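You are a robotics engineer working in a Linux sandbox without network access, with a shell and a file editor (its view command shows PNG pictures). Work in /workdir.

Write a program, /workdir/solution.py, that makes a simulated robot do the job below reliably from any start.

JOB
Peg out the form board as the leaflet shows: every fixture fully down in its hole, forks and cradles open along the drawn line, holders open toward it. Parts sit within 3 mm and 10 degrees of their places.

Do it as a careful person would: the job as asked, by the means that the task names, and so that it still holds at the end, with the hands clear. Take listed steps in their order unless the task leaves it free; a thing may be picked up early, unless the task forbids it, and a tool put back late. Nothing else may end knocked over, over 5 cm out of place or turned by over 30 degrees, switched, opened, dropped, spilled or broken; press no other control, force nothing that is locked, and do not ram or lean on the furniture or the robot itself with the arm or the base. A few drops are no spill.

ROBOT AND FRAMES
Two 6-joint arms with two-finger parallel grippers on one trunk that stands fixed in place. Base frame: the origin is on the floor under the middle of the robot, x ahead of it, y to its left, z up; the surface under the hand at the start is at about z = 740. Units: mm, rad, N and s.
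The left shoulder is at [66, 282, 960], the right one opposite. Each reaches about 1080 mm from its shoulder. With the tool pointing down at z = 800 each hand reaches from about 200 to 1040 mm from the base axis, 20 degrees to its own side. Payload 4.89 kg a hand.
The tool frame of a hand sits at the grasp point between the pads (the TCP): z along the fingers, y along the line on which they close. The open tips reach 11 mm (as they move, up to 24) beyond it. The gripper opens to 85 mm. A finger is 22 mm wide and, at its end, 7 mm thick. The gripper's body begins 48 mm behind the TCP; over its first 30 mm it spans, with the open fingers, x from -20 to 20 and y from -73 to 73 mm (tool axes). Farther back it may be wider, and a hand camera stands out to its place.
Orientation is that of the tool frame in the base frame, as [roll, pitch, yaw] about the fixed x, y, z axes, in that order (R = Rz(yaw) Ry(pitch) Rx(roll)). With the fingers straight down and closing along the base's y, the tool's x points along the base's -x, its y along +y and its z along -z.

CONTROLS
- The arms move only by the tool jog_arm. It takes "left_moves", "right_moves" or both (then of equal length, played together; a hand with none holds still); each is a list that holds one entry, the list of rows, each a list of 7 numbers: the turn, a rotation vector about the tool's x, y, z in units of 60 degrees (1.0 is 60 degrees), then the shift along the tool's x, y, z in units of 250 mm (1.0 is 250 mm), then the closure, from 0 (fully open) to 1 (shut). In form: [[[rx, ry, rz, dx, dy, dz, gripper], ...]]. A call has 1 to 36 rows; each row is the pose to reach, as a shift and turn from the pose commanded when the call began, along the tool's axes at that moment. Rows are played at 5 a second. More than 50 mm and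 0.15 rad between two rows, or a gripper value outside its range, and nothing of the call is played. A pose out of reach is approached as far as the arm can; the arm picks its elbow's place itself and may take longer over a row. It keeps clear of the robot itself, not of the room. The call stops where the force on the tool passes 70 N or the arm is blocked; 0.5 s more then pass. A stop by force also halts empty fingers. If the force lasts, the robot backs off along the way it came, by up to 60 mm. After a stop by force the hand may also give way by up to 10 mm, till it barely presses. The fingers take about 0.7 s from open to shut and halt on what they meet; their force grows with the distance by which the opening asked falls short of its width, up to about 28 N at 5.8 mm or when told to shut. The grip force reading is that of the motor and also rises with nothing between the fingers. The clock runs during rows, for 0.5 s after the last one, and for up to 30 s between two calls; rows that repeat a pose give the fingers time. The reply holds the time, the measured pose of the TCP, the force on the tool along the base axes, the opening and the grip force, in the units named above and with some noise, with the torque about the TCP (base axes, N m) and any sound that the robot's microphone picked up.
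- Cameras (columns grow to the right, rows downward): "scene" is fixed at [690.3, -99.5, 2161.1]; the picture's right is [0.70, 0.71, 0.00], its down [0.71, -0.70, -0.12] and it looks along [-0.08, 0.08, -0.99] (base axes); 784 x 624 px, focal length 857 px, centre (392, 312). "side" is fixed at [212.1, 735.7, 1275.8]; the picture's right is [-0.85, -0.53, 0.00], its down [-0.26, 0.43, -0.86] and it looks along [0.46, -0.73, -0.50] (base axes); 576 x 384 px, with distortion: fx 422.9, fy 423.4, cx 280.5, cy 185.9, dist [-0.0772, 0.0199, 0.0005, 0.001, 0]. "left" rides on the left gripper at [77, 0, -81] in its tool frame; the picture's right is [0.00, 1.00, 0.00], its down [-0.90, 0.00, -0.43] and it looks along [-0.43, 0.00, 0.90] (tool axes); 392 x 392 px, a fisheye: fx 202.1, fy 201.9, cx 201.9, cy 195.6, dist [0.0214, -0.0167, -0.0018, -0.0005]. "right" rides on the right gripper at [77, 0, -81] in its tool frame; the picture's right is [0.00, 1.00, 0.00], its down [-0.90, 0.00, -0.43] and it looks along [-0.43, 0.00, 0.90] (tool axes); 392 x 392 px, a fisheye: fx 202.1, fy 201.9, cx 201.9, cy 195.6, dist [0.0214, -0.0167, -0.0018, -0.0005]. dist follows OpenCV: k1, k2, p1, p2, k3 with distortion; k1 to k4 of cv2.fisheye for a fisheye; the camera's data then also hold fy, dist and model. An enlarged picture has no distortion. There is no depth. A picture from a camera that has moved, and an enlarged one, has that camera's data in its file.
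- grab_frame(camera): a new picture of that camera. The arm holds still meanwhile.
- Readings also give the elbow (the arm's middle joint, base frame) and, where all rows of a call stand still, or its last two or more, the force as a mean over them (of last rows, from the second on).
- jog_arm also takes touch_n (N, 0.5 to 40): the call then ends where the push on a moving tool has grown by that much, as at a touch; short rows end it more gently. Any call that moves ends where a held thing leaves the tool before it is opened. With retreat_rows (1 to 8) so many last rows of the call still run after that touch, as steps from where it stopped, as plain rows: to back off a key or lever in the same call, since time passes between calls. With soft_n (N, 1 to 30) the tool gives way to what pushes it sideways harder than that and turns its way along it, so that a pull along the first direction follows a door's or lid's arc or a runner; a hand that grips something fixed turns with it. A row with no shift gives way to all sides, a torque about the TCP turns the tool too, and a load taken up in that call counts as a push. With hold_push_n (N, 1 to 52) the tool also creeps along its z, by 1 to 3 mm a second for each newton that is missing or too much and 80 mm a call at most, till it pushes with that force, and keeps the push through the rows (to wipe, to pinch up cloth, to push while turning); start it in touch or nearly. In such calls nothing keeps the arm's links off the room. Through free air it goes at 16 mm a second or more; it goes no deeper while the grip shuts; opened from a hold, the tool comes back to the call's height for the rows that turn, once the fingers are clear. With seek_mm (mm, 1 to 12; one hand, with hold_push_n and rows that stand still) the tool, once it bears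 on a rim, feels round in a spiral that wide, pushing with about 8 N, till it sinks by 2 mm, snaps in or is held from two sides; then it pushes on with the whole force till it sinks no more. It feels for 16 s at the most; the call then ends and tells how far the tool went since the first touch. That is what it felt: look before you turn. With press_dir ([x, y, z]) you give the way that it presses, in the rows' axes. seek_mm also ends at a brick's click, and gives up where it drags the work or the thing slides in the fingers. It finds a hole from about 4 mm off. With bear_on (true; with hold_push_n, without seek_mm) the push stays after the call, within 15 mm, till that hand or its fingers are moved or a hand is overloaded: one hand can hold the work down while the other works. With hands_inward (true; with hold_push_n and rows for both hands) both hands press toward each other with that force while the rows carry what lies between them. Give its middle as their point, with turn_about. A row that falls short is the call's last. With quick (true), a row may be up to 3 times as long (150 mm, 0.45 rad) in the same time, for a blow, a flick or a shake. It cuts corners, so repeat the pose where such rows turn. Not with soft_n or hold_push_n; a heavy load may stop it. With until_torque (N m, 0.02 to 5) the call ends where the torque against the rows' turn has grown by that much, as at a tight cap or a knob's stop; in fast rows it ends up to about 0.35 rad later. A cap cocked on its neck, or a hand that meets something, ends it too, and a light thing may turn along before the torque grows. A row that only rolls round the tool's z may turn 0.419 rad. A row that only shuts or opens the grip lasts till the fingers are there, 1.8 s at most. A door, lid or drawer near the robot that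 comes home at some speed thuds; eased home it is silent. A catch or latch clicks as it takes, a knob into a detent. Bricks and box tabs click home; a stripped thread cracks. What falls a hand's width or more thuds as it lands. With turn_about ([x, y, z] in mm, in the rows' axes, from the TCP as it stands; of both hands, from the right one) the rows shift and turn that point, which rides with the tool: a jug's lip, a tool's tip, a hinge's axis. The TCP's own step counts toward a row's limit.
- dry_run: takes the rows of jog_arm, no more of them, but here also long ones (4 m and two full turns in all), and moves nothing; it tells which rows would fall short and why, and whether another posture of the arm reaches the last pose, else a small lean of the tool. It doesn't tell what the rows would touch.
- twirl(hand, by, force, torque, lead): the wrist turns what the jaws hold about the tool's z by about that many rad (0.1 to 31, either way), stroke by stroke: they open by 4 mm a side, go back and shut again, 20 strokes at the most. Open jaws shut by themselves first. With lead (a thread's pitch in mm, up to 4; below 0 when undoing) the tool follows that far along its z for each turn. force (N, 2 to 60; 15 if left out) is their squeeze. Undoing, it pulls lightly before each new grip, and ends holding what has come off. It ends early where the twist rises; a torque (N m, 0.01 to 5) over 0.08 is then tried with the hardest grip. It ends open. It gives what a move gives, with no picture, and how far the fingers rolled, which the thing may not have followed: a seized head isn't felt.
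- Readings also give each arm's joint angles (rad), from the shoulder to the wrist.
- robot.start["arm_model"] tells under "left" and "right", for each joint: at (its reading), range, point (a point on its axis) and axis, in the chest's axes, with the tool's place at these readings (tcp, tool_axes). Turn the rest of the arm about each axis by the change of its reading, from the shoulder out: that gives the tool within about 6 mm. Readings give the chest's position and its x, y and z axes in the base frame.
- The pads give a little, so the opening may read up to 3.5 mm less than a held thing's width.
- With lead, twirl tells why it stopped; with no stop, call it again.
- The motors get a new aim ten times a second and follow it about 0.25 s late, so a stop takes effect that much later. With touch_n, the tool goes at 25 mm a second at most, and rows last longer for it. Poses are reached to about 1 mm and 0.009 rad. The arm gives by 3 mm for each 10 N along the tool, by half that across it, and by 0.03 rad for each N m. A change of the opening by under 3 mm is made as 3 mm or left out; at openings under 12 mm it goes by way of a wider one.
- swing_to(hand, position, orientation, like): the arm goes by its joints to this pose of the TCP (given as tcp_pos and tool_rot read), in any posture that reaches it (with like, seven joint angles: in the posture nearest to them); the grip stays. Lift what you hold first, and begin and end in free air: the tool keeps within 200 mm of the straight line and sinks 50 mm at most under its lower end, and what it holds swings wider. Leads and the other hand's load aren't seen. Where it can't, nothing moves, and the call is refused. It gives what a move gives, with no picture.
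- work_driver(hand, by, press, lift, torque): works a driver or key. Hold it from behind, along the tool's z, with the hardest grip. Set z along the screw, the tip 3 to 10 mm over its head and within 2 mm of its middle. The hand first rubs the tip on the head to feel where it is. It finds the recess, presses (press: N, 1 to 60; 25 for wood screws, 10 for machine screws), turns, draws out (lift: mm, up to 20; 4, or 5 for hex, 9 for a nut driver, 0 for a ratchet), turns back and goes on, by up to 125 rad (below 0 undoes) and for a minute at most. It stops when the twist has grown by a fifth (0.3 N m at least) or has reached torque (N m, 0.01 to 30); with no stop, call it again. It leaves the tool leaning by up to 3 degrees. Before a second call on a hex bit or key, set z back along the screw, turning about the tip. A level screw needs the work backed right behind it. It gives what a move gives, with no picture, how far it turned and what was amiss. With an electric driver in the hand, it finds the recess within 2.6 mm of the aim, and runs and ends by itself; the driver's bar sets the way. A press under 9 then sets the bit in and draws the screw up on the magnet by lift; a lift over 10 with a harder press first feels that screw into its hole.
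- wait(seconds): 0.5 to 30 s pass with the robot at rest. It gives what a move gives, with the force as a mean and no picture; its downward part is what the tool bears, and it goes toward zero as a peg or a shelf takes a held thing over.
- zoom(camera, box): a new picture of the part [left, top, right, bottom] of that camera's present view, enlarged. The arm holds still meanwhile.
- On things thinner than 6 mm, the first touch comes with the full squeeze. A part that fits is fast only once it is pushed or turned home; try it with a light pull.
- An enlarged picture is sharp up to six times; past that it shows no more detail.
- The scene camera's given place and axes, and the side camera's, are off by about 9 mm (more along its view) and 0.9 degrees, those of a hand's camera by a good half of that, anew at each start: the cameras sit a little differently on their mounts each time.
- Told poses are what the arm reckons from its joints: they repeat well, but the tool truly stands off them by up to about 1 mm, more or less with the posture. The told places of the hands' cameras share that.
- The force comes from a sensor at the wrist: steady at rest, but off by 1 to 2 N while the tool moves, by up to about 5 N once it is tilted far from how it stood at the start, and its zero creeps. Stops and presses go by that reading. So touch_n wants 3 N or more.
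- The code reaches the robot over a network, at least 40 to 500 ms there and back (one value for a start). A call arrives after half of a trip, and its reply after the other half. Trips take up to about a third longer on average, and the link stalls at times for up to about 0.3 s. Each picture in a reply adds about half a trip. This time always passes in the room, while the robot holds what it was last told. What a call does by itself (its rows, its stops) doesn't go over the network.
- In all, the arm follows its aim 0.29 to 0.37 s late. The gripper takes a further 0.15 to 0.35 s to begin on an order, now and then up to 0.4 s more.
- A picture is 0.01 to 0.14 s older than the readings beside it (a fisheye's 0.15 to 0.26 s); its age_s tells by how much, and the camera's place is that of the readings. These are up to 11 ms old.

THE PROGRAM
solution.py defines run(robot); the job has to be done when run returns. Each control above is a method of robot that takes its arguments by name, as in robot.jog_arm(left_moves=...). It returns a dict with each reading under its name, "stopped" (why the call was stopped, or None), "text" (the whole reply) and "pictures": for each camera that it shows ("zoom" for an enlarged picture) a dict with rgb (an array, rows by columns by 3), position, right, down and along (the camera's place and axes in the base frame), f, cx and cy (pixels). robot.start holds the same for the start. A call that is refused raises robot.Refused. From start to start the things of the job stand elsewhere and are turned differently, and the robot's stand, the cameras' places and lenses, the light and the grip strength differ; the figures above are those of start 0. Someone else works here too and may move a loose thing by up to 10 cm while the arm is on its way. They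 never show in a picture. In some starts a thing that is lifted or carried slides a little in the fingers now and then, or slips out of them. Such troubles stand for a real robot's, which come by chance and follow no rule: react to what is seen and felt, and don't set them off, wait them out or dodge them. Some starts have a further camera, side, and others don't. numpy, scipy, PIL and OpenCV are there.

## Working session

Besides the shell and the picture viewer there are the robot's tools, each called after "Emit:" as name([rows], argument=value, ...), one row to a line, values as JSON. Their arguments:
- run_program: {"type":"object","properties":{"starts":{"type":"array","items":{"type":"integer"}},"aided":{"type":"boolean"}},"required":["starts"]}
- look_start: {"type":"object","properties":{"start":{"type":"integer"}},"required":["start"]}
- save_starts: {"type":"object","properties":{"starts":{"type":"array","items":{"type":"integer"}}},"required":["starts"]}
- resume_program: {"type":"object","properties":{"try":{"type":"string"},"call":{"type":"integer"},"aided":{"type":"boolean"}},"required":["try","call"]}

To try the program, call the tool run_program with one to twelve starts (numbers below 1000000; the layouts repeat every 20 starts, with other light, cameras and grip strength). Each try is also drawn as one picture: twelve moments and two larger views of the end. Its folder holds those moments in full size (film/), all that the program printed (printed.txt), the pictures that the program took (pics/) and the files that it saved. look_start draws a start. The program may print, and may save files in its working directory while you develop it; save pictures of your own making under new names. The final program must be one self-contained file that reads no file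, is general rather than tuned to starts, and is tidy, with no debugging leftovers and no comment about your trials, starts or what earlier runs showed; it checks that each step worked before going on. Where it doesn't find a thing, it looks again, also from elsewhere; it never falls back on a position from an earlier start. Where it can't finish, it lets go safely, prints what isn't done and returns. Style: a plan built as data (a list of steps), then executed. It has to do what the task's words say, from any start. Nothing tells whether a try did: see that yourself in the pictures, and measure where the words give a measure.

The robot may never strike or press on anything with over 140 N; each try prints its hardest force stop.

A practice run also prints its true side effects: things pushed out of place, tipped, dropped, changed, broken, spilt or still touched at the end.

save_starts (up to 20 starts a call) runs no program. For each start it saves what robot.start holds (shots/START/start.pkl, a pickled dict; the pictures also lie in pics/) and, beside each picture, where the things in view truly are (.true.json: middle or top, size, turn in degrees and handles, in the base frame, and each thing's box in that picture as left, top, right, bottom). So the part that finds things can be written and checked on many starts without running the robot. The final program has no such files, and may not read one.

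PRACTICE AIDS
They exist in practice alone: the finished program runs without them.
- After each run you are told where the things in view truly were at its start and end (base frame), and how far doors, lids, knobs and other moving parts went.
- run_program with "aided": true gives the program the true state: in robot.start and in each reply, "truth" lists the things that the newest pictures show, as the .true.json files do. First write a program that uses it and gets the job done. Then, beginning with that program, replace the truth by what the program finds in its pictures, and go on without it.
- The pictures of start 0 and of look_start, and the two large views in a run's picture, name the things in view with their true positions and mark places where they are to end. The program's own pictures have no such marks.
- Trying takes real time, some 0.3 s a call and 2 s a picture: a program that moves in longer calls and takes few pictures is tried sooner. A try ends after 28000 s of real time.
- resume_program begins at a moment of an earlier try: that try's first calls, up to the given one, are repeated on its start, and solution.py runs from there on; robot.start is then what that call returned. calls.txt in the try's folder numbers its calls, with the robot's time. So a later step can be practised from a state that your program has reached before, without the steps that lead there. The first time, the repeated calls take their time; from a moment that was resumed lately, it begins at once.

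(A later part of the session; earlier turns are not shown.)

```bash
cd /workdir; ls; ls dev runs; wc -l dev/s*.py; for d in runs/009_* runs/010_* runs/011_*; do echo "== $d"; cat $d/log.txt 2>/dev/null | head -20; done | head -150
```

```text
dev
pics
runs
shots
solution.py
start0
dev:
base0.py
devlib.py
fix005.pkl
mont.py
s0_head.py
s1_geom.py
s1b_things.py
s2_view.py
s2b_world.py
s2c_parts.py
s3_arm.py
s4_plan.py
s5_job.py
t_cal.py
t_det.py
t_dims.py
x_base.py
x_data.py
x_man.py
x_man2.py
x_view.py

runs:
002_start0
003_start0
004_start1
004_start2
004_start3
004_start4
004_start5
004_start6
004_start7
005_start0
006_start0
007_start0
008_start0
009_start0
009_start1
010_start10
010_start2
010_start3
010_start4
010_start5
010_start6
010_start7
010_start8
010_start9
011_start11
011_start12
011_start13
011_start14
011_start15
011_start16
011_start17
011_start18
011_start19
   10 dev/s0_head.py
  190 dev/s1_geom.py
  137 dev/s1b_things.py
  242 dev/s2_view.py
   79 dev/s2b_world.py
  192 dev/s2c_parts.py
  177 dev/s3_arm.py
   49 dev/s4_plan.py
  131 dev/s5_job.py
 1207 total
== runs/009_start0
match (648.1, -9.8, 758.0, -0.5) 0.89
match (652.3, -22.4, 758.0, 0.3) 0.55
match (819.3, -23.0, 740.8, -0.3) 0.44
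match (654.9, -315.8, 761.8, -0.0) 0.45
match (563.5, -477.6, 740.8, -0.0) 0.31
match (651.6, -16.6, 758.8, -0.0) 0.51
match (656.0, 274.2, 761.8, -0.0) 0.44
(655.8, -20.8, 758.8, -0.0) [array([ 0.6, -0.7,  1. ]), array([0., 0., 0.])] [array([-3.2,  0.2,  0.1]), array([ 3.7, -1.5, -0.1])] 85.52617835998535 10.728173368
== runs/009_start1
match (651.8, -11.0, 758.0, 0.0) 0.86
match (654.6, -13.1, 758.0, 0.0) 0.35
match (802.0, -19.8, 740.0, -0.6) 0.4
match (654.0, -313.8, 761.0, 0.1) 0.43
match (562.3, -473.9, 740.0, 0.1) 0.3
match (656.7, -11.8, 758.0, -0.4) 0.49
match (802.1, -25.1, 739.4, -0.7) 0.29
match (655.3, 275.4, 760.4, 0.0) 0.43
(654.7, -19.6, 757.4, 0.0) [array([0., 0., 0.]), array([0., 0., 0.])] [array([-0.4, -0.3, -7.2]), array([-0.7, -3.1,  7.6])] 109.06728959083557 10.881745581
== runs/010_start10
match (757.2, -12.2, 758.0, -0.9) 1.0
match (749.5, -19.9, 758.0, -0.1) 0.98
match (895.7, 15.1, 739.9, 1.3) 0.83
match (742.8, -318.8, 760.9, -1.7) 0.62
match (663.8, -474.0, 739.9, 0.1) 0.84
match (751.8, -22.4, 757.9, -0.4) 0.97
match (754.6, 275.4, 760.9, 0.1) 0.72
(754.6, -19.6, 757.9, 0.1) [array([0.3, 1.2, 0.1]), array([0., 0., 0.])] [array([ 2.8, -0.9, -2.5]), array([-2. ,  3.2, -2.7])] 148.78500652313232 10.366943831
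== runs/010_start2
match (656.7, -39.2, 758.0, 0.5) 0.98
match (650.4, -25.2, 758.0, 0.5) 0.99
match (807.2, 24.3, 740.0, -1.5) 0.89
match (655.4, -314.0, 761.0, -0.0) 0.71
match (563.5, -473.1, 740.0, -0.0) 0.81
match (650.7, -20.4, 758.0, -0.3) 0.98
match (656.4, 276.0, 761.0, 0.4) 0.83
(654.9, -19.7, 758.0, -0.0) [array([-0.1, -0.2,  0.9]), array([0., 0., 0.])] [array([0.9, 3.9, 4.1]), array([ 3.5, -3. ,  6.1])] 125.09494113922119 10.454065877
== runs/010_start3
match (601.6, -82.1, 758.0, 0.9) 1.0
match (610.0, -76.5, 758.0, 0.4) 0.93
match (749.6, -72.3, 739.4, 0.8) 0.96
match (605.1, -364.9, 760.4, -0.1) 0.72
match (512.9, -524.7, 739.4, -0.1) 0.8
match (606.4, -69.2, 757.4, 0.7) 0.85
match (609.9, 212.5, 760.4, -3.4) 0.83
(605.0, -70.6, 757.4, -0.1) [array([ 0.7, -1.4, -0.2]), array([0., 0., 0.])] [array([-1.1,  2.2, -8.1]), array([ 3.5, -1.6, -5.8])] 139.8838653564453 10.000655021
== runs/010_start4
match (648.2, 29.4, 758.0, 0.5) 1.0
match (655.2, 35.7, 758.0, 0.2) 0.98
match (820.6, 46.8, 739.6, -0.0) 0.96
match (660.6, -262.2, 760.6, -1.4) 0.65
match (563.0, -424.2, 739.6, -0.0) 0.79
match (646.6, 38.4, 757.6, 0.8) 0.98
match (655.1, 325.0, 760.6, -0.0) 0.87
(655.0, 30.0, 757.6, -0.0) [array([ 0.1, -0.1,  0. ]), array([0., 0., 0.])] [array([-3.8,  1.8,  0.5]), array([-0.8, -2.9,  0.7])] 153.02062392234802 9.819943084
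== runs/010_start5
match (748.6, 89.4, 758.0, -0.5) 0.91
match (750.0, 76.8, 758.0, -0.2) 0.98
match (919.0, 78.6, 740.0, 1.5) 0.99
match (755.7, -215.1, 761.0, 0.0) 0.63
match (663.7, -374.5, 740.0, 0.0) 0.8
match (756.9, 84.8, 758.0, -0.5) 0.95
match (755.4, 375.6, 761.0, 0.0) 0.88
(755.5, 80.6, 758.0, 0.0) [array([0.7, 0.5, 0.2]), array([0., 0., 0.])] [array([ 1.1, -1.2, -9.5]), array([-0.2,  0.8, -0.3])] 136.34676051139832 11.43132749
== runs/010_start6
match (762.1, 39.2, 758.0, 0.0) 1.0
match (753.7, 28.7, 758.0, 0.0) 0.82
match (908.1, 24.4, 739.9, -3.8) 0.98
match (755.1, -265.0, 760.9, 0.0) 0.65
match (663.1, -425.1, 739.9, 0.0) 0.82
match (749.5, 34.9, 757.9, -0.5) 0.99
match (755.0, 325.7, 760.9, 0.0) 0.92
(755.1, 30.0, 757.9, 0.0) [array([-0.1, -0.5,  0.4]), array([0., 0., 0.])] [array([-6.3,  4.3,  1.9]), array([-1.3, -3.5,  8.2])] 153.87447142601013 10.654496502
== runs/010_start7
match (715.5, 2.4, 758.0, 0.5) 0.99
match (706.4, 31.2, 758.0, -0.1) 0.99
match (859.9, -59.4, 739.3, 1.4) 0.94
match (705.3, -265.5, 760.3, -0.0) 0.69
match (613.2, -424.7, 739.3, -0.0) 0.79
match (695.0, 26.0, 757.3, -0.6) 0.96
match (705.6, 325.2, 760.3, -0.0) 0.68
(705.5, 29.5, 757.3, -0.0) [array([ 0.2, -1. , -0.4]), array([0., 0., 0.])] [array([ 1.9,  6.2, -4.1]), array([ 2. ,  1. , -4.4])] 165.78508400917053 10.439083569
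== runs/010_start8
match (711.9, 39.2, 758.0, -0.5) 0.99
match (705.6, 44.8, 758.0, 0.6) 1.0
match (852.9, 7.6, 740.8, 0.4) 1.0
match (705.5, -264.7, 761.8, 0.1) 0.67
match (613.8, -424.3, 740.8, 0.1) 0.8
match (693.6, 31.0, 758.8, 0.7) 0.98
match (705.4, 326.7, 761.8, 0.1) 0.69
(705.5, 31.0, 758.8, 0.1) [array([-0.2,  0.6,  0.6]), array([0., 0., 0.])] [array([-0.8,  3.7,  9.6]), array([-5.5,  2.8, -8.2])] 146.60603260993958 10.696240339
== runs/010_start9
match (599.1, 67.4, 758.0, -0.9) 0.98
match (605.4, 77.2, 758.0, -0.9) 0.97
match (759.2, 99.6, 739.9, -1.9) 0.97
match (605.3, -215.0, 760.9, 0.2) 0.72
match (513.8, -374.6, 739.9, 0.2) 0.77
match (610.4, 78.6, 757.9, 0.5) 0.98
match (605.0, 376.4, 760.9, 0.2) 0.81
(604.8, 80.7, 757.9, 0.2) [array([-0.6,  1.1,  0.1]), array([0., 0., 0.])] [array([ 4. , -2.6, -9.2]), array([-0.5,  1.4,  0.3])] 161.32626223564148 9.702331057
== runs/011_start11
match (649.4, -57.6, 758.0, 0.5) 0.98
match (655.7, -69.5, 758.0, -0.1) 0.97
match (819.1, -97.4, 740.6, -0.8) 0.98
match (654.5, -364.2, 761.6, 0.2) 0.69
match (562.9, -523.6, 740.6, 0.2) 0.77
match (654.9, -74.8, 758.6, -0.1) 0.99
match (655.4, 228.6, 761.6, 6.8) 0.74
(654.2, -69.2, 758.6, 0.2) [array([-0.6,  0.9,  0.1]), array([0., 0., 0.])] [array([ 3.6,  0.8, -4.4]), array([ 0.9, -2.8, -0.6])] 161.95018982887268 11.452081185
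== runs/011_start12
match (650.6, 11.0, 758.0, 0.9) 0.98
match (646.4, -17.7, 758.0, 0.1) 0.96
match (827.2, -17.7, 739.6, 0.4) 0.98
match (655.5, -315.2, 760.6, -0.1) 0.68
match (563.3, -473.5, 739.6, -0.1) 0.79
match (649.7, -23.0, 757.6, -0.1) 0.92
match (655.1, 274.8, 760.6, -0.1) 0.69
(655.3, -20.2, 757.6, -0.1) [array([ 0.6, -0.2, -0.1]), array([0., 0., 0.])] [array([ 4.1, -0.6,  5.2]), array([ 0.5,  6.5, -1.4])] 129.65349221229553 10.985060093
== runs/011_start13
match (585.7, -13.5, 758.0, 0.5) 0.99
match (603.2, -17.7, 758.0, -0.3) 0.99
match (716.5, -40.0, 739.7, -0.4) 0.57
match (605.4, -314.3, 760.7, -0.1) 0.62
match (513.2, -473.3, 739.7, -0.1) 0.81
match (599.2, -15.8, 757.7, 0.1) 0.99
match (605.5, 275.0, 760.7, -0.1) 0.76
(605.5, -20.0, 757.7, -0.1) [array([0.3, 0.1, 0.2]), array([0., 0., 0.])] [array([-3.8,  4.7,  1. ]), array([-1.6,  2.5,  0.6])] 133.88844966888428 11.375698553
== runs/011_start14
match (609.0, -53.9, 758.0, 0.5) 0.96
match (606.8, -70.0, 758.0, 0.5) 0.99
match (766.5, -12.2, 739.8, 2.2) 0.91
match (604.6, -364.7, 760.8, -0.2) 0.73
match (512.1, -523.5, 739.8, -0.2) 0.8
match (610.0, -66.2, 757.8, -0.2) 0.99
match (604.8, 224.6, 760.8, -0.2) 0.91
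(605.1, -70.4, 757.8, -0.2) [array([-0. , -0.6, -0.5]), array([0., 0., 0.])] [array([-2.4, -2.3, -4.4]), array([ 4.1,  0.4, -6.8])] 138.27424240112305 11.1578465
== runs/011_start15
match (648.2, -72.3, 758.0, -0.5) 0.96
match (650.2, -67.4, 758.0, 0.9) 0.98
match (799.7, -103.1, 739.9, 1.7) 0.77
match (654.6, -365.3, 760.9, 0.0) 0.69
match (563.4, -524.6, 739.9, 0.0) 0.79
match (655.1, -68.2, 757.9, 0.0) 0.87
match (655.0, 224.7, 760.9, 0.0) 0.84
(655.1, -70.3, 757.9, 0.0) [array([ 0.2, -0.6,  0.3]), array([0., 0., 0.])] [array([ 2.9, -3.5,  7.6]), array([-1.7,  2.5,  0.8])] 148.82101035118103 11.706310382
== runs/011_start16
match (725.3, 36.7, 758.0, 0.0) 0.99
match (695.2, 27.6, 758.0, 0.3) 0.99
match (853.9, 37.2, 739.9, -1.2) 0.97
match (710.0, -254.4, 760.9, -0.5) 0.74
```

```bash
cd /workdir/dev; cat s0_head.py s1_geom.py s1b_things.py
```

```text
import collections
import functools
import itertools

import cv2
import numpy as np
from scipy.optimize import least_squares
from scipy.spatial import ConvexHull
from scipy.spatial.transform import Rotation

# ------------------------------------------------------------------ geometry

UP = np.array([0.0, 0.0, 1.0])


def unit(v):
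    v = np.asarray(v, float)
    return v / np.maximum(np.linalg.norm(v, axis=-1, keepdims=True), 1e-9)


def turn(axis, degrees):
    return Rotation.from_euler(axis, degrees, degrees=True).as_matrix()


def pose(position=(0, 0, 0), axes=None):
    """A 4 x 4 pose."""
    T = np.eye(4)
    T[:3, 3] = position
    if axes is not None:
        T[:3, :3] = axes
    return T


def nudge(x):
    """The pose for a shift x[:3] and a rotation vector x[3:6]."""
    return pose(x[:3], Rotation.from_rotvec(x[3:6]).as_matrix())


def shifted(T, by):
    """T (or a stack of poses), moved by a vector of the base frame."""
    T = np.array(T)
    T[..., :3, 3] += by
    return T


def inverse(T):
    return np.linalg.inv(T)


def apply(T, points):
    return np.asarray(points, float) @ T[:3, :3].T + T[:3, 3]


def angle_between(A, B):
    """Degrees between the orientations of two poses."""
    return np.degrees(np.arccos(np.clip((np.sum(A[:3, :3] * B[:3, :3]) - 1) / 2, -1, 1)))


def lean(T):
    """Degrees by which the z axis of T stands off the upright."""
    return np.degrees(np.arccos(np.clip(T[..., 2, 2], -1, 1)))


def distance(A, B):
    return float(np.linalg.norm(A[:3, 3] - B[:3, 3]))


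def block(x, y, z):
    """Corners of a box, from its three ranges."""
    return np.array([(a, b, c) for a in x for b in y for c in z], float)


def disc(radius, z, sides=24):
    a = np.arange(sides) * 2 * np.pi / sides
    return np.array([(radius * np.cos(t), radius * np.sin(t), h) for t in a for h in z])


def prism(x, outline):
    """A convex (y, z) outline, drawn out along x."""
    return np.array([(a, b, c) for a in x for b, c in outline], float)


def box(x, y, z, frame=None):
    """A collision box (pose of its middle, half sizes), from its ranges in a frame."""
    low, high = np.sort([x, y, z], axis=1).T
    middle = pose((low + high) / 2)
    return (middle if frame is None else frame @ middle), (high - low) / 2


def moved(T, boxes):
    return [(T @ middle, half) for middle, half in boxes]


def box_gaps(A, a, B, b):
    """Gaps between pairs of boxes by the separating axis test; below zero they overlap."""
    R = np.einsum('nki,nkj->nij', A[:, :3, :3], B[:, :3, :3])
    t = np.einsum('nki,nk->ni', A[:, :3, :3], B[:, :3, 3] - A[:, :3, 3])
    Q = np.abs(R)
    gap = np.maximum((np.abs(t) - a - np.einsum('nij,nj->ni', Q, b)).max(1),
                     (np.abs(np.einsum('ni,nij->nj', t, R)) - b - np.einsum('nij,ni->nj', Q, a)).max(1))
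    p, q = [1, 2, 0], [2, 0, 1]
    cross = (np.abs(t[:, q, None] * R[:, p] - t[:, p, None] * R[:, q])
             - a[:, p, None] * Q[:, q] - a[:, q, None] * Q[:, p]
             - b[:, None, p] * Q[:, :, q] - b[:, None, q] * Q[:, :, p])
    length = np.sqrt(np.maximum(1 - R * R, 1e-9))
    return np.maximum(gap, np.where(length > 0.02, cross / length, -1e9).max((1, 2)))


class Obstacles:
    """A set of boxes that tells how far other boxes and balls keep from it."""

    FAR = 30.0

    def __init__(self, boxes):
        self.frames = np.array([frame for frame, _ in boxes])
        self.halves = np.array([half for _, half in boxes])

    def point_gaps(self, points):
        """Distance of each point (rows) from each box (columns)."""
        axes = self.frames[:, :3, :3]
        local = (points @ axes.transpose(1, 0, 2).reshape(3, -1)).reshape(len(points), -1, 3)
        over = np.abs(local - np.einsum('mk,mki->mi', self.frames[:, :3, 3], axes)) - self.halves
        return np.linalg.norm(np.maximum(over, 0), axis=2)

    def ball_room(self, centres, radii):
        """Least gap for each row of balls."""
        gaps = self.point_gaps(centres.reshape(-1, 3)).min(1).reshape(centres.shape[:2])
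        return np.minimum((gaps - radii).min(1), self.FAR)

    def box_room(self, frames, halves):
        """Least gap for each row of boxes."""
        count, each = frames.shape[:2]
        frames = frames.reshape(-1, 4, 4)
        halves = np.broadcast_to(halves, (count, each, 3)).reshape(-1, 3)
        rough = self.point_gaps(frames[:, :3, 3]) - np.linalg.norm(halves, axis=1)[:, None]
        i, j = np.nonzero(rough < self.FAR)
        room = np.full(count, self.FAR)
        if len(i):
            gaps = box_gaps(frames[i], halves[i], self.frames[j], self.halves[j])
            np.minimum.at(room, i // each, np.maximum(gaps, rough[i, j]))
        return room


class Solid:
    """A union of convex pieces, with points along its edges for matching it to pictures."""

    def __init__(self, pieces, step=1.5):
        self.pieces = [np.asarray(piece, float) for piece in pieces]
        self.corners = np.vstack(self.pieces)
        self.middle = (self.corners.min(0) + self.corners.max(0)) / 2
        self.radius = np.linalg.norm(self.corners - self.middle, axis=1).max()
        faces = [self._faces(piece) for piece in self.pieces]
        self.planes = np.vstack(faces)
        self.first_plane = np.cumsum([0] + [len(f) for f in faces[:-1]])
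        rows = [row for k, piece in enumerate(self.pieces) for row in self._edges(piece, faces[k], step, k)]
        point, along, one, two, owner = (np.array(column) for column in zip(*rows))
        out_one, out_two = np.cross(along, two), np.cross(along, one)
        out_one *= np.sign(np.sum(out_one * one, 1))[:, None]
        out_two *= np.sign(np.sum(out_two * two, 1))[:, None]
        # A face that lies against another piece makes the edge a seam or an inner corner.
        covered_one = self.contains(point + 0.05 * one - 0.1 * out_two)
        covered_two = self.contains(point + 0.05 * two - 0.1 * out_one)
        inner = self.contains(point + 0.1 * (one + two))
        keep = ~(covered_one & covered_two)
        self.point, self.along, self.owner = point[keep], along[keep], owner[keep]
        self.one = np.where(covered_one[:, None], two, one)[keep]
        self.two = np.where(covered_two[:, None], one, two)[keep]
        self.seam = ((covered_one | covered_two) & ~inner)[keep]
        self.smooth = (np.sum(one * two, 1) > 0.955)[keep]
        self.outward = unit(self.one + self.two)

    @staticmethod
    def _faces(piece):
        planes = ConvexHull(piece).equations
        _, first = np.unique(np.round(planes, 4) + 0.0, axis=0, return_index=True)
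        return planes[first]

    @staticmethod
    def _edges(piece, faces, step, owner):
        on = np.abs(piece @ faces[:, :3].T + faces[:, 3]) < 1e-4
        for i, j in itertools.combinations(range(len(faces)), 2):
            ends = piece[on[:, i] & on[:, j]]
            if len(ends) == 2:
                count = max(1, round(np.linalg.norm(ends[1] - ends[0]) / step))
                for s in (np.arange(count) + 0.5) / count:
                    yield ends[0] + s * (ends[1] - ends[0]), unit(ends[1] - ends[0]), faces[i, :3], faces[j, :3], owner

    def contains(self, points):
        height = points @ self.planes[:, :3].T + self.planes[:, 3]
        return (np.maximum.reduceat(height, self.first_plane, axis=1) < 0).any(1)

    def hides(self, points, eye):
        """Which points the solid hides from the eye, all in its own frame."""
        at_point = points @ self.planes[:, :3].T + self.planes[:, 3]
        at_eye = self.planes[:, :3] @ eye + self.planes[:, 3]
        share = at_point / np.where(np.abs(at_point - at_eye) < 1e-9, 1e-9, at_point - at_eye)
        enter = np.where(at_point > 0, np.where(at_eye > 0, 2.0, share), 0.0)
        leave = np.where((at_point <= 0) & (at_eye > 0), share, 1.0)
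        return (np.maximum.reduceat(enter, self.first_plane, axis=1)
                < np.minimum.reduceat(leave, self.first_plane, axis=1)).any(1)
# ------------------------------------------------------------------ the things

HOLE, PEG_LENGTH = 9.0, 12.0
BOARD_HALF, BOARD_HEIGHT = (115.0, 182.0), 18.0
RACK_HALF, RACK_HEIGHT = (104.0, 70.0), 21.0
TRAY_HALF, TRAY_HEIGHT = (65.0, 48.0), 28.0
LEAFLET_HALF_WIDTH, LEAFLET_LENGTH = 210.0, 297.0
LEAFLET_SLOPE = pose(axes=turn('y', -59))
BOARD_HOLES = np.array([(45.0 * (row - 2), 45.0 * (column - 3.5), 0) for row in range(5) for column in range(8)])
RACK_HOLES = np.array([(x, y, 0.0) for x in (-84, -28, 28, 84) for y in (-50, 0, 50)])
TABLE_COLOUR = (97, 103, 106)
# For each colour: its hue, the width of that, and the saturation at which it is too pale.
HUES = {'green': (105, 30, 0.3), 'yellow': (46, 12, 0.47), 'orange': (19, 11, 0.44), 'blue': (222, 18, 0.38),
        'red': (355, 12, 0.42)}


def peg():
    return np.vstack([block((-4, 4), (-4, 4), (0, -9.5)), block((-2.6, 2.6), (-2.6, 2.6), (-PEG_LENGTH,))])


def holder(half_width):
    """A block with three walls on top; it is open toward +x."""
    w = half_width
    return [block((-11, 11), (-w, w), (0, 16)), block((-11, -8), (-w, w), (16, 30)),
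            block((-8, 11), (-w, 3 - w), (16, 30)), block((-8, 11), (w - 3, w), (16, 30))]


def cradle():
    """A block with a V groove along x."""
    return [block((-13, 13), (-10, 10), (0, 16))] + [
        prism((-13, 13), [(s * 1, 16), (s * 10, 16), (s * 10.5, 27), (s * 7.5, 27)]) for s in (-1, 1)]


def post():
    return [disc(10, (0, 4)), disc(7, (4, 38)), disc(9.4, (38, 41))]


def fork():
    """Two tapered prongs; the slot between them runs along x."""
    return [block((-6, 6), (-10, 10), (0, 16))] + [
        np.vstack([block((-6, 6), (s * 4.5, s * 10), (16,)), block((-4, 4), (s * 5.5, s * 10), (44,))])
        for s in (-1, 1)]


class Kind:
    """One sort of fixture. Its frame lies at the root of its square peg, with z up through the body."""

    def __init__(self, name, colour, pieces, symmetry):
        self.name, self.colour, self.symmetry = name, colour, symmetry
        self.is_round = symmetry == 90
        self.solid = Solid([peg()] + pieces)
        groups = self.solid.pieces if self.is_round else [peg(), np.vstack(pieces)]
        self.boxes = [box(*zip(group.min(0), group.max(0))) for group in groups]
        self.height = self.solid.corners[:, 2].max()


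KINDS = {kind.name: kind for kind in (
    Kind('plug holder', 'green', holder(10), 360),
    Kind('switch holder', 'black', holder(14), 360),
    Kind('cradle', 'yellow', cradle(), 180),
    Kind('post', 'orange', post(), 90),
    Kind('fork', 'blue', fork(), 180))}


class Part:
    """A fixture as it was last seen."""

    def __init__(self, kind, T):
        self.kind, self.pose = kind, T
        self.failures = 0

    @property
    def middle(self):
        return apply(self.pose, self.kind.solid.middle)


def slab(half, top, bottom):
    return (-half[0], half[0]), (-half[1], half[1]), (bottom, top)


class Bench:
    """What is known of the bench. Board and racks have their frames on their top faces."""

    BOARD = Solid([block(*slab(BOARD_HALF, -0.4, -BOARD_HEIGHT))], 500)
    RACK = Solid([block(*slab(RACK_HALF, -0.4, -RACK_HEIGHT))], 500)
    TRAY = Solid([block(*slab(TRAY_HALF, TRAY_HEIGHT, 0))], 500)
    LEAFLET = Solid([block((0, LEAFLET_LENGTH), (-LEAFLET_HALF_WIDTH, LEAFLET_HALF_WIDTH), (-1, 0))], 500)

    def __init__(self, board):
        self.board = board
        self.leaflet = self.tray = None
        self.racks, self.parts = {}, []

    @property
    def table(self):
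        """The frame on the table under the middle of the board."""
        return shifted(self.board, (0, 0, -BOARD_HEIGHT))

    def hole(self, row, column, yaw=0):
        return self.board @ pose(BOARD_HOLES[8 * row + column], turn('z', yaw))

    def holes(self):
        plates = [(self.board, BOARD_HOLES)] + [(rack, RACK_HOLES) for rack in self.racks.values()]
        return [plate @ pose(place) for plate, places in plates for place in places]

    def seat(self, T):
        """The hole in which a part at T sits, if any."""
        return next((hole for hole in self.holes() if distance(hole, T) < 4 and lean(T) < 10), None)

    def plates(self):
        return [(self.BOARD, self.board)] + [(self.RACK, rack) for rack in self.racks.values()]

    def screens(self):
        """The large things that have the colours of fixtures on them."""
        return ([(self.TRAY, self.tray)] if self.tray is not None else []) + (
            [(self.LEAFLET, self.leaflet @ LEAFLET_SLOPE)] if self.leaflet is not None else [])

    def occluders(self, point, but=None):
        """The solids that may hide something at a point."""
        near = [(solid, T) for solid, T in self.plates() + self.screens()
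                if np.max(solid.planes @ inverse(T) @ np.append(point, 1)) < 70]
        return near + [(part.kind.solid, part.pose) for part in self.parts
                       if part is not but and np.linalg.norm(part.middle - point) < 75]

    def boxes(self, but=()):
        """Everything that the arms keep clear of: table, wall, trunk, the gear past the tray, and the things."""
        table = self.table
        boxes = [box((-900, 900), (-1200, 1200), (-200, 0), table), box((330, 600), (-1200, 1200), (0, 900), table),
                 box((-200, 170), (-300, 300), (0, 1250)), box((-50, 330), (-1200, -530), (0, 110), table),
                 box((-400, -50), (-1200, -550), (0, 25), table), box(*slab(BOARD_HALF, 0, -60), self.board)]
        boxes += [box(*slab(np.add(RACK_HALF, 1.5), 0, -60), rack) for rack in self.racks.values()]
        if self.tray is not None:
            boxes.append(box(*slab(TRAY_HALF, TRAY_HEIGHT, -30), self.tray))
        leaflet, spare = (table @ pose((125, 0, 0)), 100) if self.leaflet is None else (self.leaflet, 2)
        width = LEAFLET_HALF_WIDTH + spare
        boxes.append(box((-30, LEAFLET_LENGTH + 5), (-width, width), (-220, 2), leaflet @ LEAFLET_SLOPE))
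        return boxes + [b for part in self.parts if part not in but for b in moved(part.pose, part.kind.boxes)]
```

```bash
cd /workdir/dev; cat s2_view.py s2b_world.py
```

```text
# ------------------------------------------------------------------ pictures

def picture_axes(picture):
    u, _, v = np.linalg.svd(np.array([picture['right'], picture['down'], picture['along']], float).T)
    return u @ v


def ramp(value, low, high):
    return np.clip((value - low) / (high - low), 0, 1)


def sample(image, at):
    """Values of an image at (..., 2) pixel places."""
    return cv2.remap(image, np.ascontiguousarray(at, np.float32), None, cv2.INTER_LINEAR,
                     borderMode=cv2.BORDER_REPLICATE)


class View:
    """A picture without distortion and the place of its camera."""

    def __init__(self, picture, camera, tool=None, opening=None, table_colour=TABLE_COLOUR):
        self.rgb = np.asarray(picture['rgb'], np.uint8)
        self.f = float(picture['f'])
        self.centre = np.array([picture['cx'], picture['cy']], float) - 0.5
        self.size = np.array(self.rgb.shape[1::-1])
        self.camera, self.tool, self.table_colour = camera, tool, table_colour
        self.cache = {}
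        self.free = np.ones(self.rgb.shape[:2], np.uint8)
        if tool is not None:
            for frame, half in finger_boxes(opening) + body_boxes(opening)[:2] + [box((-30, 30), (-40, 40), (-95, -70))]:
                self.paint(self.free, apply(tool @ frame, block(*[(-h - 1.5, h + 1.5) for h in half])), 0)

    @property
    def eye(self):
        return self.camera[:3, 3]

    def project(self, points):
        local = (points - self.eye) @ self.camera[:3, :3]
        return local[..., :2] / np.maximum(local[..., 2:], 1.0) * self.f + self.centre

    def on_level(self, pixel, z):
        """Where the ray of a pixel meets the level z."""
        ray = self.camera[:3, :3] @ np.append((np.asarray(pixel) - self.centre) / self.f, 1)
        return self.eye + ray * (z - self.eye[2]) / min(ray[2], -1e-3)

    def scale(self, point):
        """Pixels to the millimetre at a point."""
        return self.f / max((point - self.eye) @ self.camera[:3, 2], 1.0)

    def shows(self, pixels, border=2):
        """Which pixel places lie in the picture and clear of the hand."""
        inside = np.all((pixels >= border) & (pixels <= self.size - 1 - border), axis=-1)
        at = np.clip(np.round(pixels), 0, self.size - 1).astype(int)
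        return inside & (self.free[at[..., 1], at[..., 0]] > 0)

    def paint(self, image, points, value=1):
        """Fill the outline of a convex thing."""
        outline = cv2.convexHull(np.clip(np.round(self.project(points) * 8), -2e5, 2e5).astype(np.int32))
        cv2.fillConvexPoly(image, outline, value, shift=3)

    def outline(self, solid, T, pieces=slice(None)):
        image = np.zeros(self.free.shape, np.uint8)
        for piece in solid.pieces[pieces]:
            self.paint(image, apply(T, piece))
        return image

    def flat(self, image, T, x, y):
        """The image on a grid in the plane of T, and where that is seen."""
        at = self.project(apply(T, np.stack([*np.meshgrid(x, y, indexing='ij'), np.zeros((len(x), len(y)))], -1)))
        return sample(image, at), self.shows(at)

    def _cached(self, key, make):
        if key not in self.cache:
            self.cache[key] = make()
        return self.cache[key]

    def shades(self, blur):
        """The blurred logarithm of the colours, in which edges are sought."""
        blur = 0.7 * 1.5 ** round(np.log(max(blur, 0.7) / 0.7) / np.log(1.5))
        return self._cached(('shades', blur), lambda: np.log(
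            cv2.GaussianBlur(self.rgb.astype(np.float32), (0, 0), blur) + 25)), blur

    def grain(self, blur):
        """How steep the shades are on plain surfaces."""
        shades, blur = self.shades(blur)
        return self._cached(('grain', blur), lambda: float(np.median(
            np.linalg.norm(np.diff(shades[::3], axis=1), axis=2))))

    def tint(self, colour):
        """How surely each pixel has the colour, from 0 to 1."""
        return self._cached(colour, lambda: self._tint(colour).astype(np.float32))

    def _tint(self, colour):
        rgb = cv2.GaussianBlur(self.rgb.astype(np.float32), (0, 0), 0.8)
        if colour == 'light':
            return np.log(rgb.mean(2) + 10) / 0.25
        rgb = (rgb + 2) / np.add(self.table_colour, 2, dtype=np.float32)
        hue, saturation, value = cv2.split(cv2.cvtColor(rgb * np.float32(TABLE_COLOUR), cv2.COLOR_RGB2HSV))
        if colour in HUES:
            middle, width, pale = HUES[colour]
            off = np.abs((hue - middle + 180) % 360 - 180)
            return ramp(off, width + 3, width - 3) * ramp(saturation, pale - 0.07, pale + 0.07) * ramp(value, 12, 25)
        # Black plastic is as dark as a shadow, but redder than the table and bluer than the board.
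        red, green, blue = cv2.split(np.log(cv2.GaussianBlur(rgb, (0, 0), 0.8)))
        shade = np.exp((red + green + blue) / 3)
        neutral = ramp(red - green, 0.005, 0.035) * ramp(blue - red, -0.15, -0.09) * ramp(blue - red, 0.2, 0.1)
        return np.maximum(neutral * ramp(shade, 0.92, 0.72), ramp(shade, 0.36, 0.26) * ramp(saturation, 0.45, 0.3))


def table_colour(views):
    """The table is the commonest plain surface in wide views, and duller than board and leaflet."""
    pixels = np.concatenate([view.rgb[view.free > 0] for view in views]).astype(float)
    low, high = np.percentile(pixels.sum(1), (20, 45))
    return np.median(pixels[(pixels.sum(1) >= low) & (pixels.sum(1) <= high)], axis=0)


def find_holes(view, plate, places, reach):
    """The indices and pixel places of those holes of a plate that are plainly seen."""
    step, side = 0.25, round(HOLE / 2 / 0.25)
    axis = np.arange(-reach - 8, reach + 8 + step / 2, step)
    shades = view.shades(0.7)[0].mean(2)
    found = []
    for k in np.flatnonzero(view.shows(view.project(apply(plate, places)), border=6)):
        patch, seen = view.flat(shades, plate @ pose(places[k]), axis, axis)
        contrast = cv2.blur(patch, (2 * side + 17,) * 2) - cv2.blur(patch, (2 * side - 1,) * 2)
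        a, b = np.add(np.unravel_index(np.argmax(contrast[32:-32, 32:-32]), (len(axis) - 64,) * 2), 32)
        if contrast[a, b] < 0.12 or not seen[a - 26:a + 27, b - 26:b + 27].all():
            continue
        rims = []
        for image, across, along in ((patch, a, b), (patch.T, b, a)):
            # The drawn line meets the middle of a hole's side, so the rim is taken on both sides of it.
            for lane in (slice(along - 14, along - 8), slice(along + 9, along + 15)):
                slope = np.gradient(image[:, lane].mean(1))
                for sign in (-1, 1):
                    at = across + sign * side + np.arange(-7, 8)
                    weight = np.maximum(sign * slope[at], 0) ** 3 + 1e-12
                    rims.append(axis[at] @ weight / weight.sum())
        rims = np.reshape(rims, (2, 2, 2))
        if np.abs(np.diff(rims, axis=2) - HOLE).max() < 1.0 and np.abs(np.diff(rims, axis=1)).max() < 0.7:
            found.append((k, view.project(apply(plate, places[k] + np.append(rims.mean((1, 2)), 0)))))
    return np.array([k for k, _ in found], int), np.reshape([at for _, at in found], (-1, 2))


class EdgeFit:
    """Matches the edges of a solid to those in several pictures."""

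    def __init__(self, solid, views, others=(), colour=None, held=False):
        self.solid, self.views, self.others, self.colour, self.held = solid, views, others, colour, held

    def visible(self, view, T):
        """Indices of the edge points that the view can see, and which of them are on the outline."""
        solid = self.solid
        eye = apply(inverse(T), view.eye)
        sight = eye - solid.point
        one, two = np.sum(sight * solid.one, 1) > 0, np.sum(sight * solid.two, 1) > 0
        at = view.project(apply(T, solid.point))
        seen = np.all((at > 3) & (at < view.size - 4), axis=1) if self.held else view.shows(at, border=3)
        index = np.flatnonzero(np.where(solid.smooth, one != two, one | two) & seen)
        lifted = solid.point[index] + 0.2 * solid.outward[index]
        shown = ~solid.hides(lifted, eye)
        for other, place in self.others:
            shown &= ~other.hides(apply(inverse(place) @ T, lifted), apply(inverse(place), view.eye))
        index, lifted = index[shown], lifted[shown]
        beyond = lifted + unit(lifted - eye) * 150
        return index, (one != two)[index] & ~solid.hides(beyond, eye)

    def strengths(self, view, T, index, rim, reach):
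        """For edge points: the normals in the picture, offsets along them and the edge strength at each."""
        solid = self.solid
        points = apply(T, solid.point[index])
        at = view.project(points)
        tangent = unit(view.project(points + solid.along[index] @ T[:3, :3].T) - at)
        normal = tangent[:, ::-1] * (1, -1)
        outward = view.project(points + solid.outward[index] @ T[:3, :3].T) - at
        normal *= np.where(np.sum(normal * outward, 1) < 0, -1, 1)[:, None]
        scale = view.scale(apply(T, solid.middle))
        shades, blur = view.shades(max(0.2, reach / 5) * scale)
        stride = max(blur, 1.0) * 0.7
        count = int(np.ceil(max(reach * scale, 1.5) / stride)) + 1
        offsets = np.arange(-count, count + 1) * stride
        lines = at[:, None] + offsets[None, :, None] * normal[:, None]
        aside = tangent[:, None] * max(1.0, 0.45 * scale)
        profile = (sample(shades, lines - aside) + sample(shades, lines) + sample(shades, lines + aside)) / 3
        slope = np.sum((profile[:, 2:] - profile[:, :-2]) ** 2, axis=2) / (2 * stride) ** 2
        faint = max(2.5 * view.grain(blur), 0.045 / np.hypot(blur, 1.0))
        strength = slope / (slope + faint ** 2)
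        sharp = strength * np.sqrt(slope / (slope.max(1, keepdims=True) + 1e-12))
        if self.colour in HUES:
            tint = sample(view.tint(self.colour), lines)
            drop = np.maximum(tint[:, :-2] - tint[:, 2:], 0)
            sharp = np.where((rim & (solid.owner[index] > 0))[:, None], 0.25 * sharp + np.minimum(drop * 2, 0.75), sharp)
        return points, normal, offsets[1:-1], strength, sharp, scale

    def terms(self, view, T, index, rim, reach):
        """Rows of the least-squares problem: points, gradients, misses in mm and weights."""
        points, normal, offsets, _, sharp, scale = self.strengths(view, T, index, rim, reach)
        spread = max(reach * scale, 1.5)
        liked = sharp * np.exp(-0.5 * (offsets / (0.8 * spread)) ** 2)
        best = liked.argmax(1)
        near = np.abs(np.arange(len(offsets)) - best[:, None]) <= 1
        weight = near * sharp ** 3 + 1e-12 * near
        miss = (weight @ offsets) / weight.sum(1) / scale
        local = (points - view.eye) @ view.camera[:3, :3]
        gradient = np.column_stack([normal, -np.sum(normal * local[:, :2], 1) / local[:, 2]]) @ view.camera[:3, :3].T
        return points, gradient, miss, liked.max(1) * np.where(self.solid.seam[index], 0.15, 1.0)

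    def refine(self, T, reaches, spreads=(50, 50, 50, 1, 1, 1), axes=np.eye(3)):
        """The pose near T that fits best. The spreads tell how far it may shift and turn along the axes."""
        start = T
        firmness = np.kron(np.eye(2), T[:3, :3].T @ axes) / np.asarray(spreads, float)
        firmness = firmness @ firmness.T
        for reach in reaches:
            seen = [(view, *self.visible(view, T)) for view in self.views]
            seen = [row for row in seen if len(row[1]) > 5]
            if not seen:
                break
            for _ in range(2):
                points, gradient, miss, weight = (np.concatenate(column) for column in zip(
                    *[self.terms(view, T, index, rim, reach) for view, index, rim in seen]))
                gradient = gradient @ T[:3, :3]
                J = np.hstack([gradient, np.cross(apply(inverse(T), points) - self.solid.middle, gradient)])
                gone = pose(-self.solid.middle) @ inverse(start) @ T @ pose(self.solid.middle)
                gone = np.append(gone[:3, 3], Rotation.from_matrix(gone[:3, :3]).as_rotvec())
                step = np.zeros(6)
                damping = np.diag([0.3, 0.3, 0.3, 60, 60, 60])
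                for _ in range(4):
                    w = weight / (1 + ((miss - J @ step) / (0.15 + 0.3 * reach)) ** 2)
                    step = np.linalg.solve((J.T * w) @ J + damping + firmness, (J.T * w) @ miss - firmness @ gone)
                T = T @ pose(self.solid.middle) @ nudge(step) @ pose(-self.solid.middle)
        return T

    def support(self, T):
        """The evidence for a pose summed over its edges, and the share of its outline that is seen."""
        total, rims = 0.0, [np.zeros(1)]
        for view in self.views:
            index, rim = self.visible(view, T)
            if len(index) > 5:
                _, _, offsets, strength, sharp, scale = self.strengths(view, T, index, rim, 0.9)
                hit = np.sqrt(strength * sharp)[:, np.abs(offsets) <= max(0.45 * scale, 0.8)].max(1)
                total += np.sum((hit - 0.45) * np.where(self.solid.seam[index], np.where(hit > 0.45, 0.6, 0.15), 1.0))
                rims.append(hit[rim])
        return total, float(np.mean(np.concatenate(rims)))
# ------------------------------------------------------------------ finding the large things

def rim_marks(half, z=0.0, spacing=25.0):
    """Points round a rectangle, with their outward normals."""
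    marks = []
    for axis, side in itertools.product((0, 1), (-1, 1)):
        count = max(1, round(2 * half[1 - axis] / spacing))
        for along in (2 * (np.arange(count) + 0.5) / count - 1) * half[1 - axis]:
            point, normal = np.array([along, along, z]), np.zeros(3)
            point[axis], normal[axis] = side * half[axis], side
            marks.append((point, normal))
    return np.array(marks)


def hole_marks(places):
    rim = rim_marks((HOLE / 2, HOLE / 2)) * [[1], [-1]]
    return np.vstack([rim + [place, np.zeros(3)] for place in places])


def leaflet_marks():
    marks = rim_marks((120, LEAFLET_HALF_WIDTH)) + [(120, 0, 0), (0, 0, 0)]
    return marks[marks[:, 1, 0] < 0.5] @ LEAFLET_SLOPE[:3, :3].T


BOARD_MARKS = [('light', rim_marks((110, BOARD_HALF[1])) + [(5, 0, 0), (0, 0, 0)]),
               ('red', rim_marks((5, BOARD_HALF[1]), spacing=50) + [(-110, 0, 0), (0, 0, 0)])]
RACK_MARKS = [('light', np.vstack([rim_marks(RACK_HALF, spacing=16), hole_marks(RACK_HOLES)]))]
TRAY_MARKS = [('yellow', rim_marks(TRAY_HALF, TRAY_HEIGHT, 14))]
LEAFLET_MARKS = [('light', leaflet_marks())]


def match_marks(views, marks, around, reach, most_turn, gap):
    """Slides and turns a thing on its level till the tint drops across all its marks, coarse to fine.

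    Returns the pose and the mean drop, which is near 1 for a plain match.
    """
    radius = max(np.linalg.norm(m[:, 0, :2], axis=1).max() for _, m in marks)
    swing, drop = np.radians(most_turn) * radius, 0.0
    while gap > 0.9:
        steps = lambda limit, step: np.arange(-round(limit / step), round(limit / step) + 1) * step
        shifts = np.array([(x, y, 0) for x in steps(reach, 0.7 * gap) for y in steps(reach, 0.7 * gap)])
        best = -np.inf
        for yaw in np.degrees(steps(swing, gap) / radius):
            T = around @ pose(axes=turn('z', yaw))
            total, count = np.zeros(len(shifts)), np.zeros(len(shifts))
            for view, (colour, m) in itertools.product(views, marks):
                inner, outer = (view.project(apply(T, m[:, 0] + side * gap * m[:, 1]) + shifts[:, None])
                                for side in (-1, 1))
                seen = view.shows(inner) & view.shows(outer)
                total += np.sum(seen * np.clip(sample(view.tint(colour), inner) - sample(view.tint(colour), outer), -1, 1), 1)
                count += seen.sum(1)
            k = total.argmax()
            if total[k] > best:
                best, found, mean = total[k], shifted(T, shifts[k]), total[k] / max(count[k], 30)
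        drop = max(drop, mean) if gap < 5.5 else 0.0
        around, reach, swing, gap = found, 1.2 * gap, 1.5 * gap, gap / 2
    return around, drop


def calibrate(views, board):
    """The camera's place on the hand and the board's pose, from its holes; None if too few fit."""
    x = np.zeros(10)

    def unpack(x):
        return CAMERA_MOUNT @ nudge(x[:6]), board @ pose(x[6:9], turn('z', x[9]))

    def misses(x, seen):
        mount, plate = unpack(x)
        rows = [x[:3] / 10, x[3:6] * 50]
        for view, index, at in seen:
            view.camera = view.tool @ mount
            rows.append((view.project(apply(plate, BOARD_HOLES[index])) - at).ravel())
        return np.concatenate(rows)

    for reach in (12, 3):
        seen = [(view, *find_holes(view, unpack(x)[1], BOARD_HOLES, reach)) for view in views]
        x = least_squares(misses, x, loss='soft_l1', x_scale='jac', args=(seen,)).x
        left_over = misses(x, seen)
    return unpack(x) if len(left_over) > 70 and np.median(np.abs(left_over)) < 0.6 else None
```

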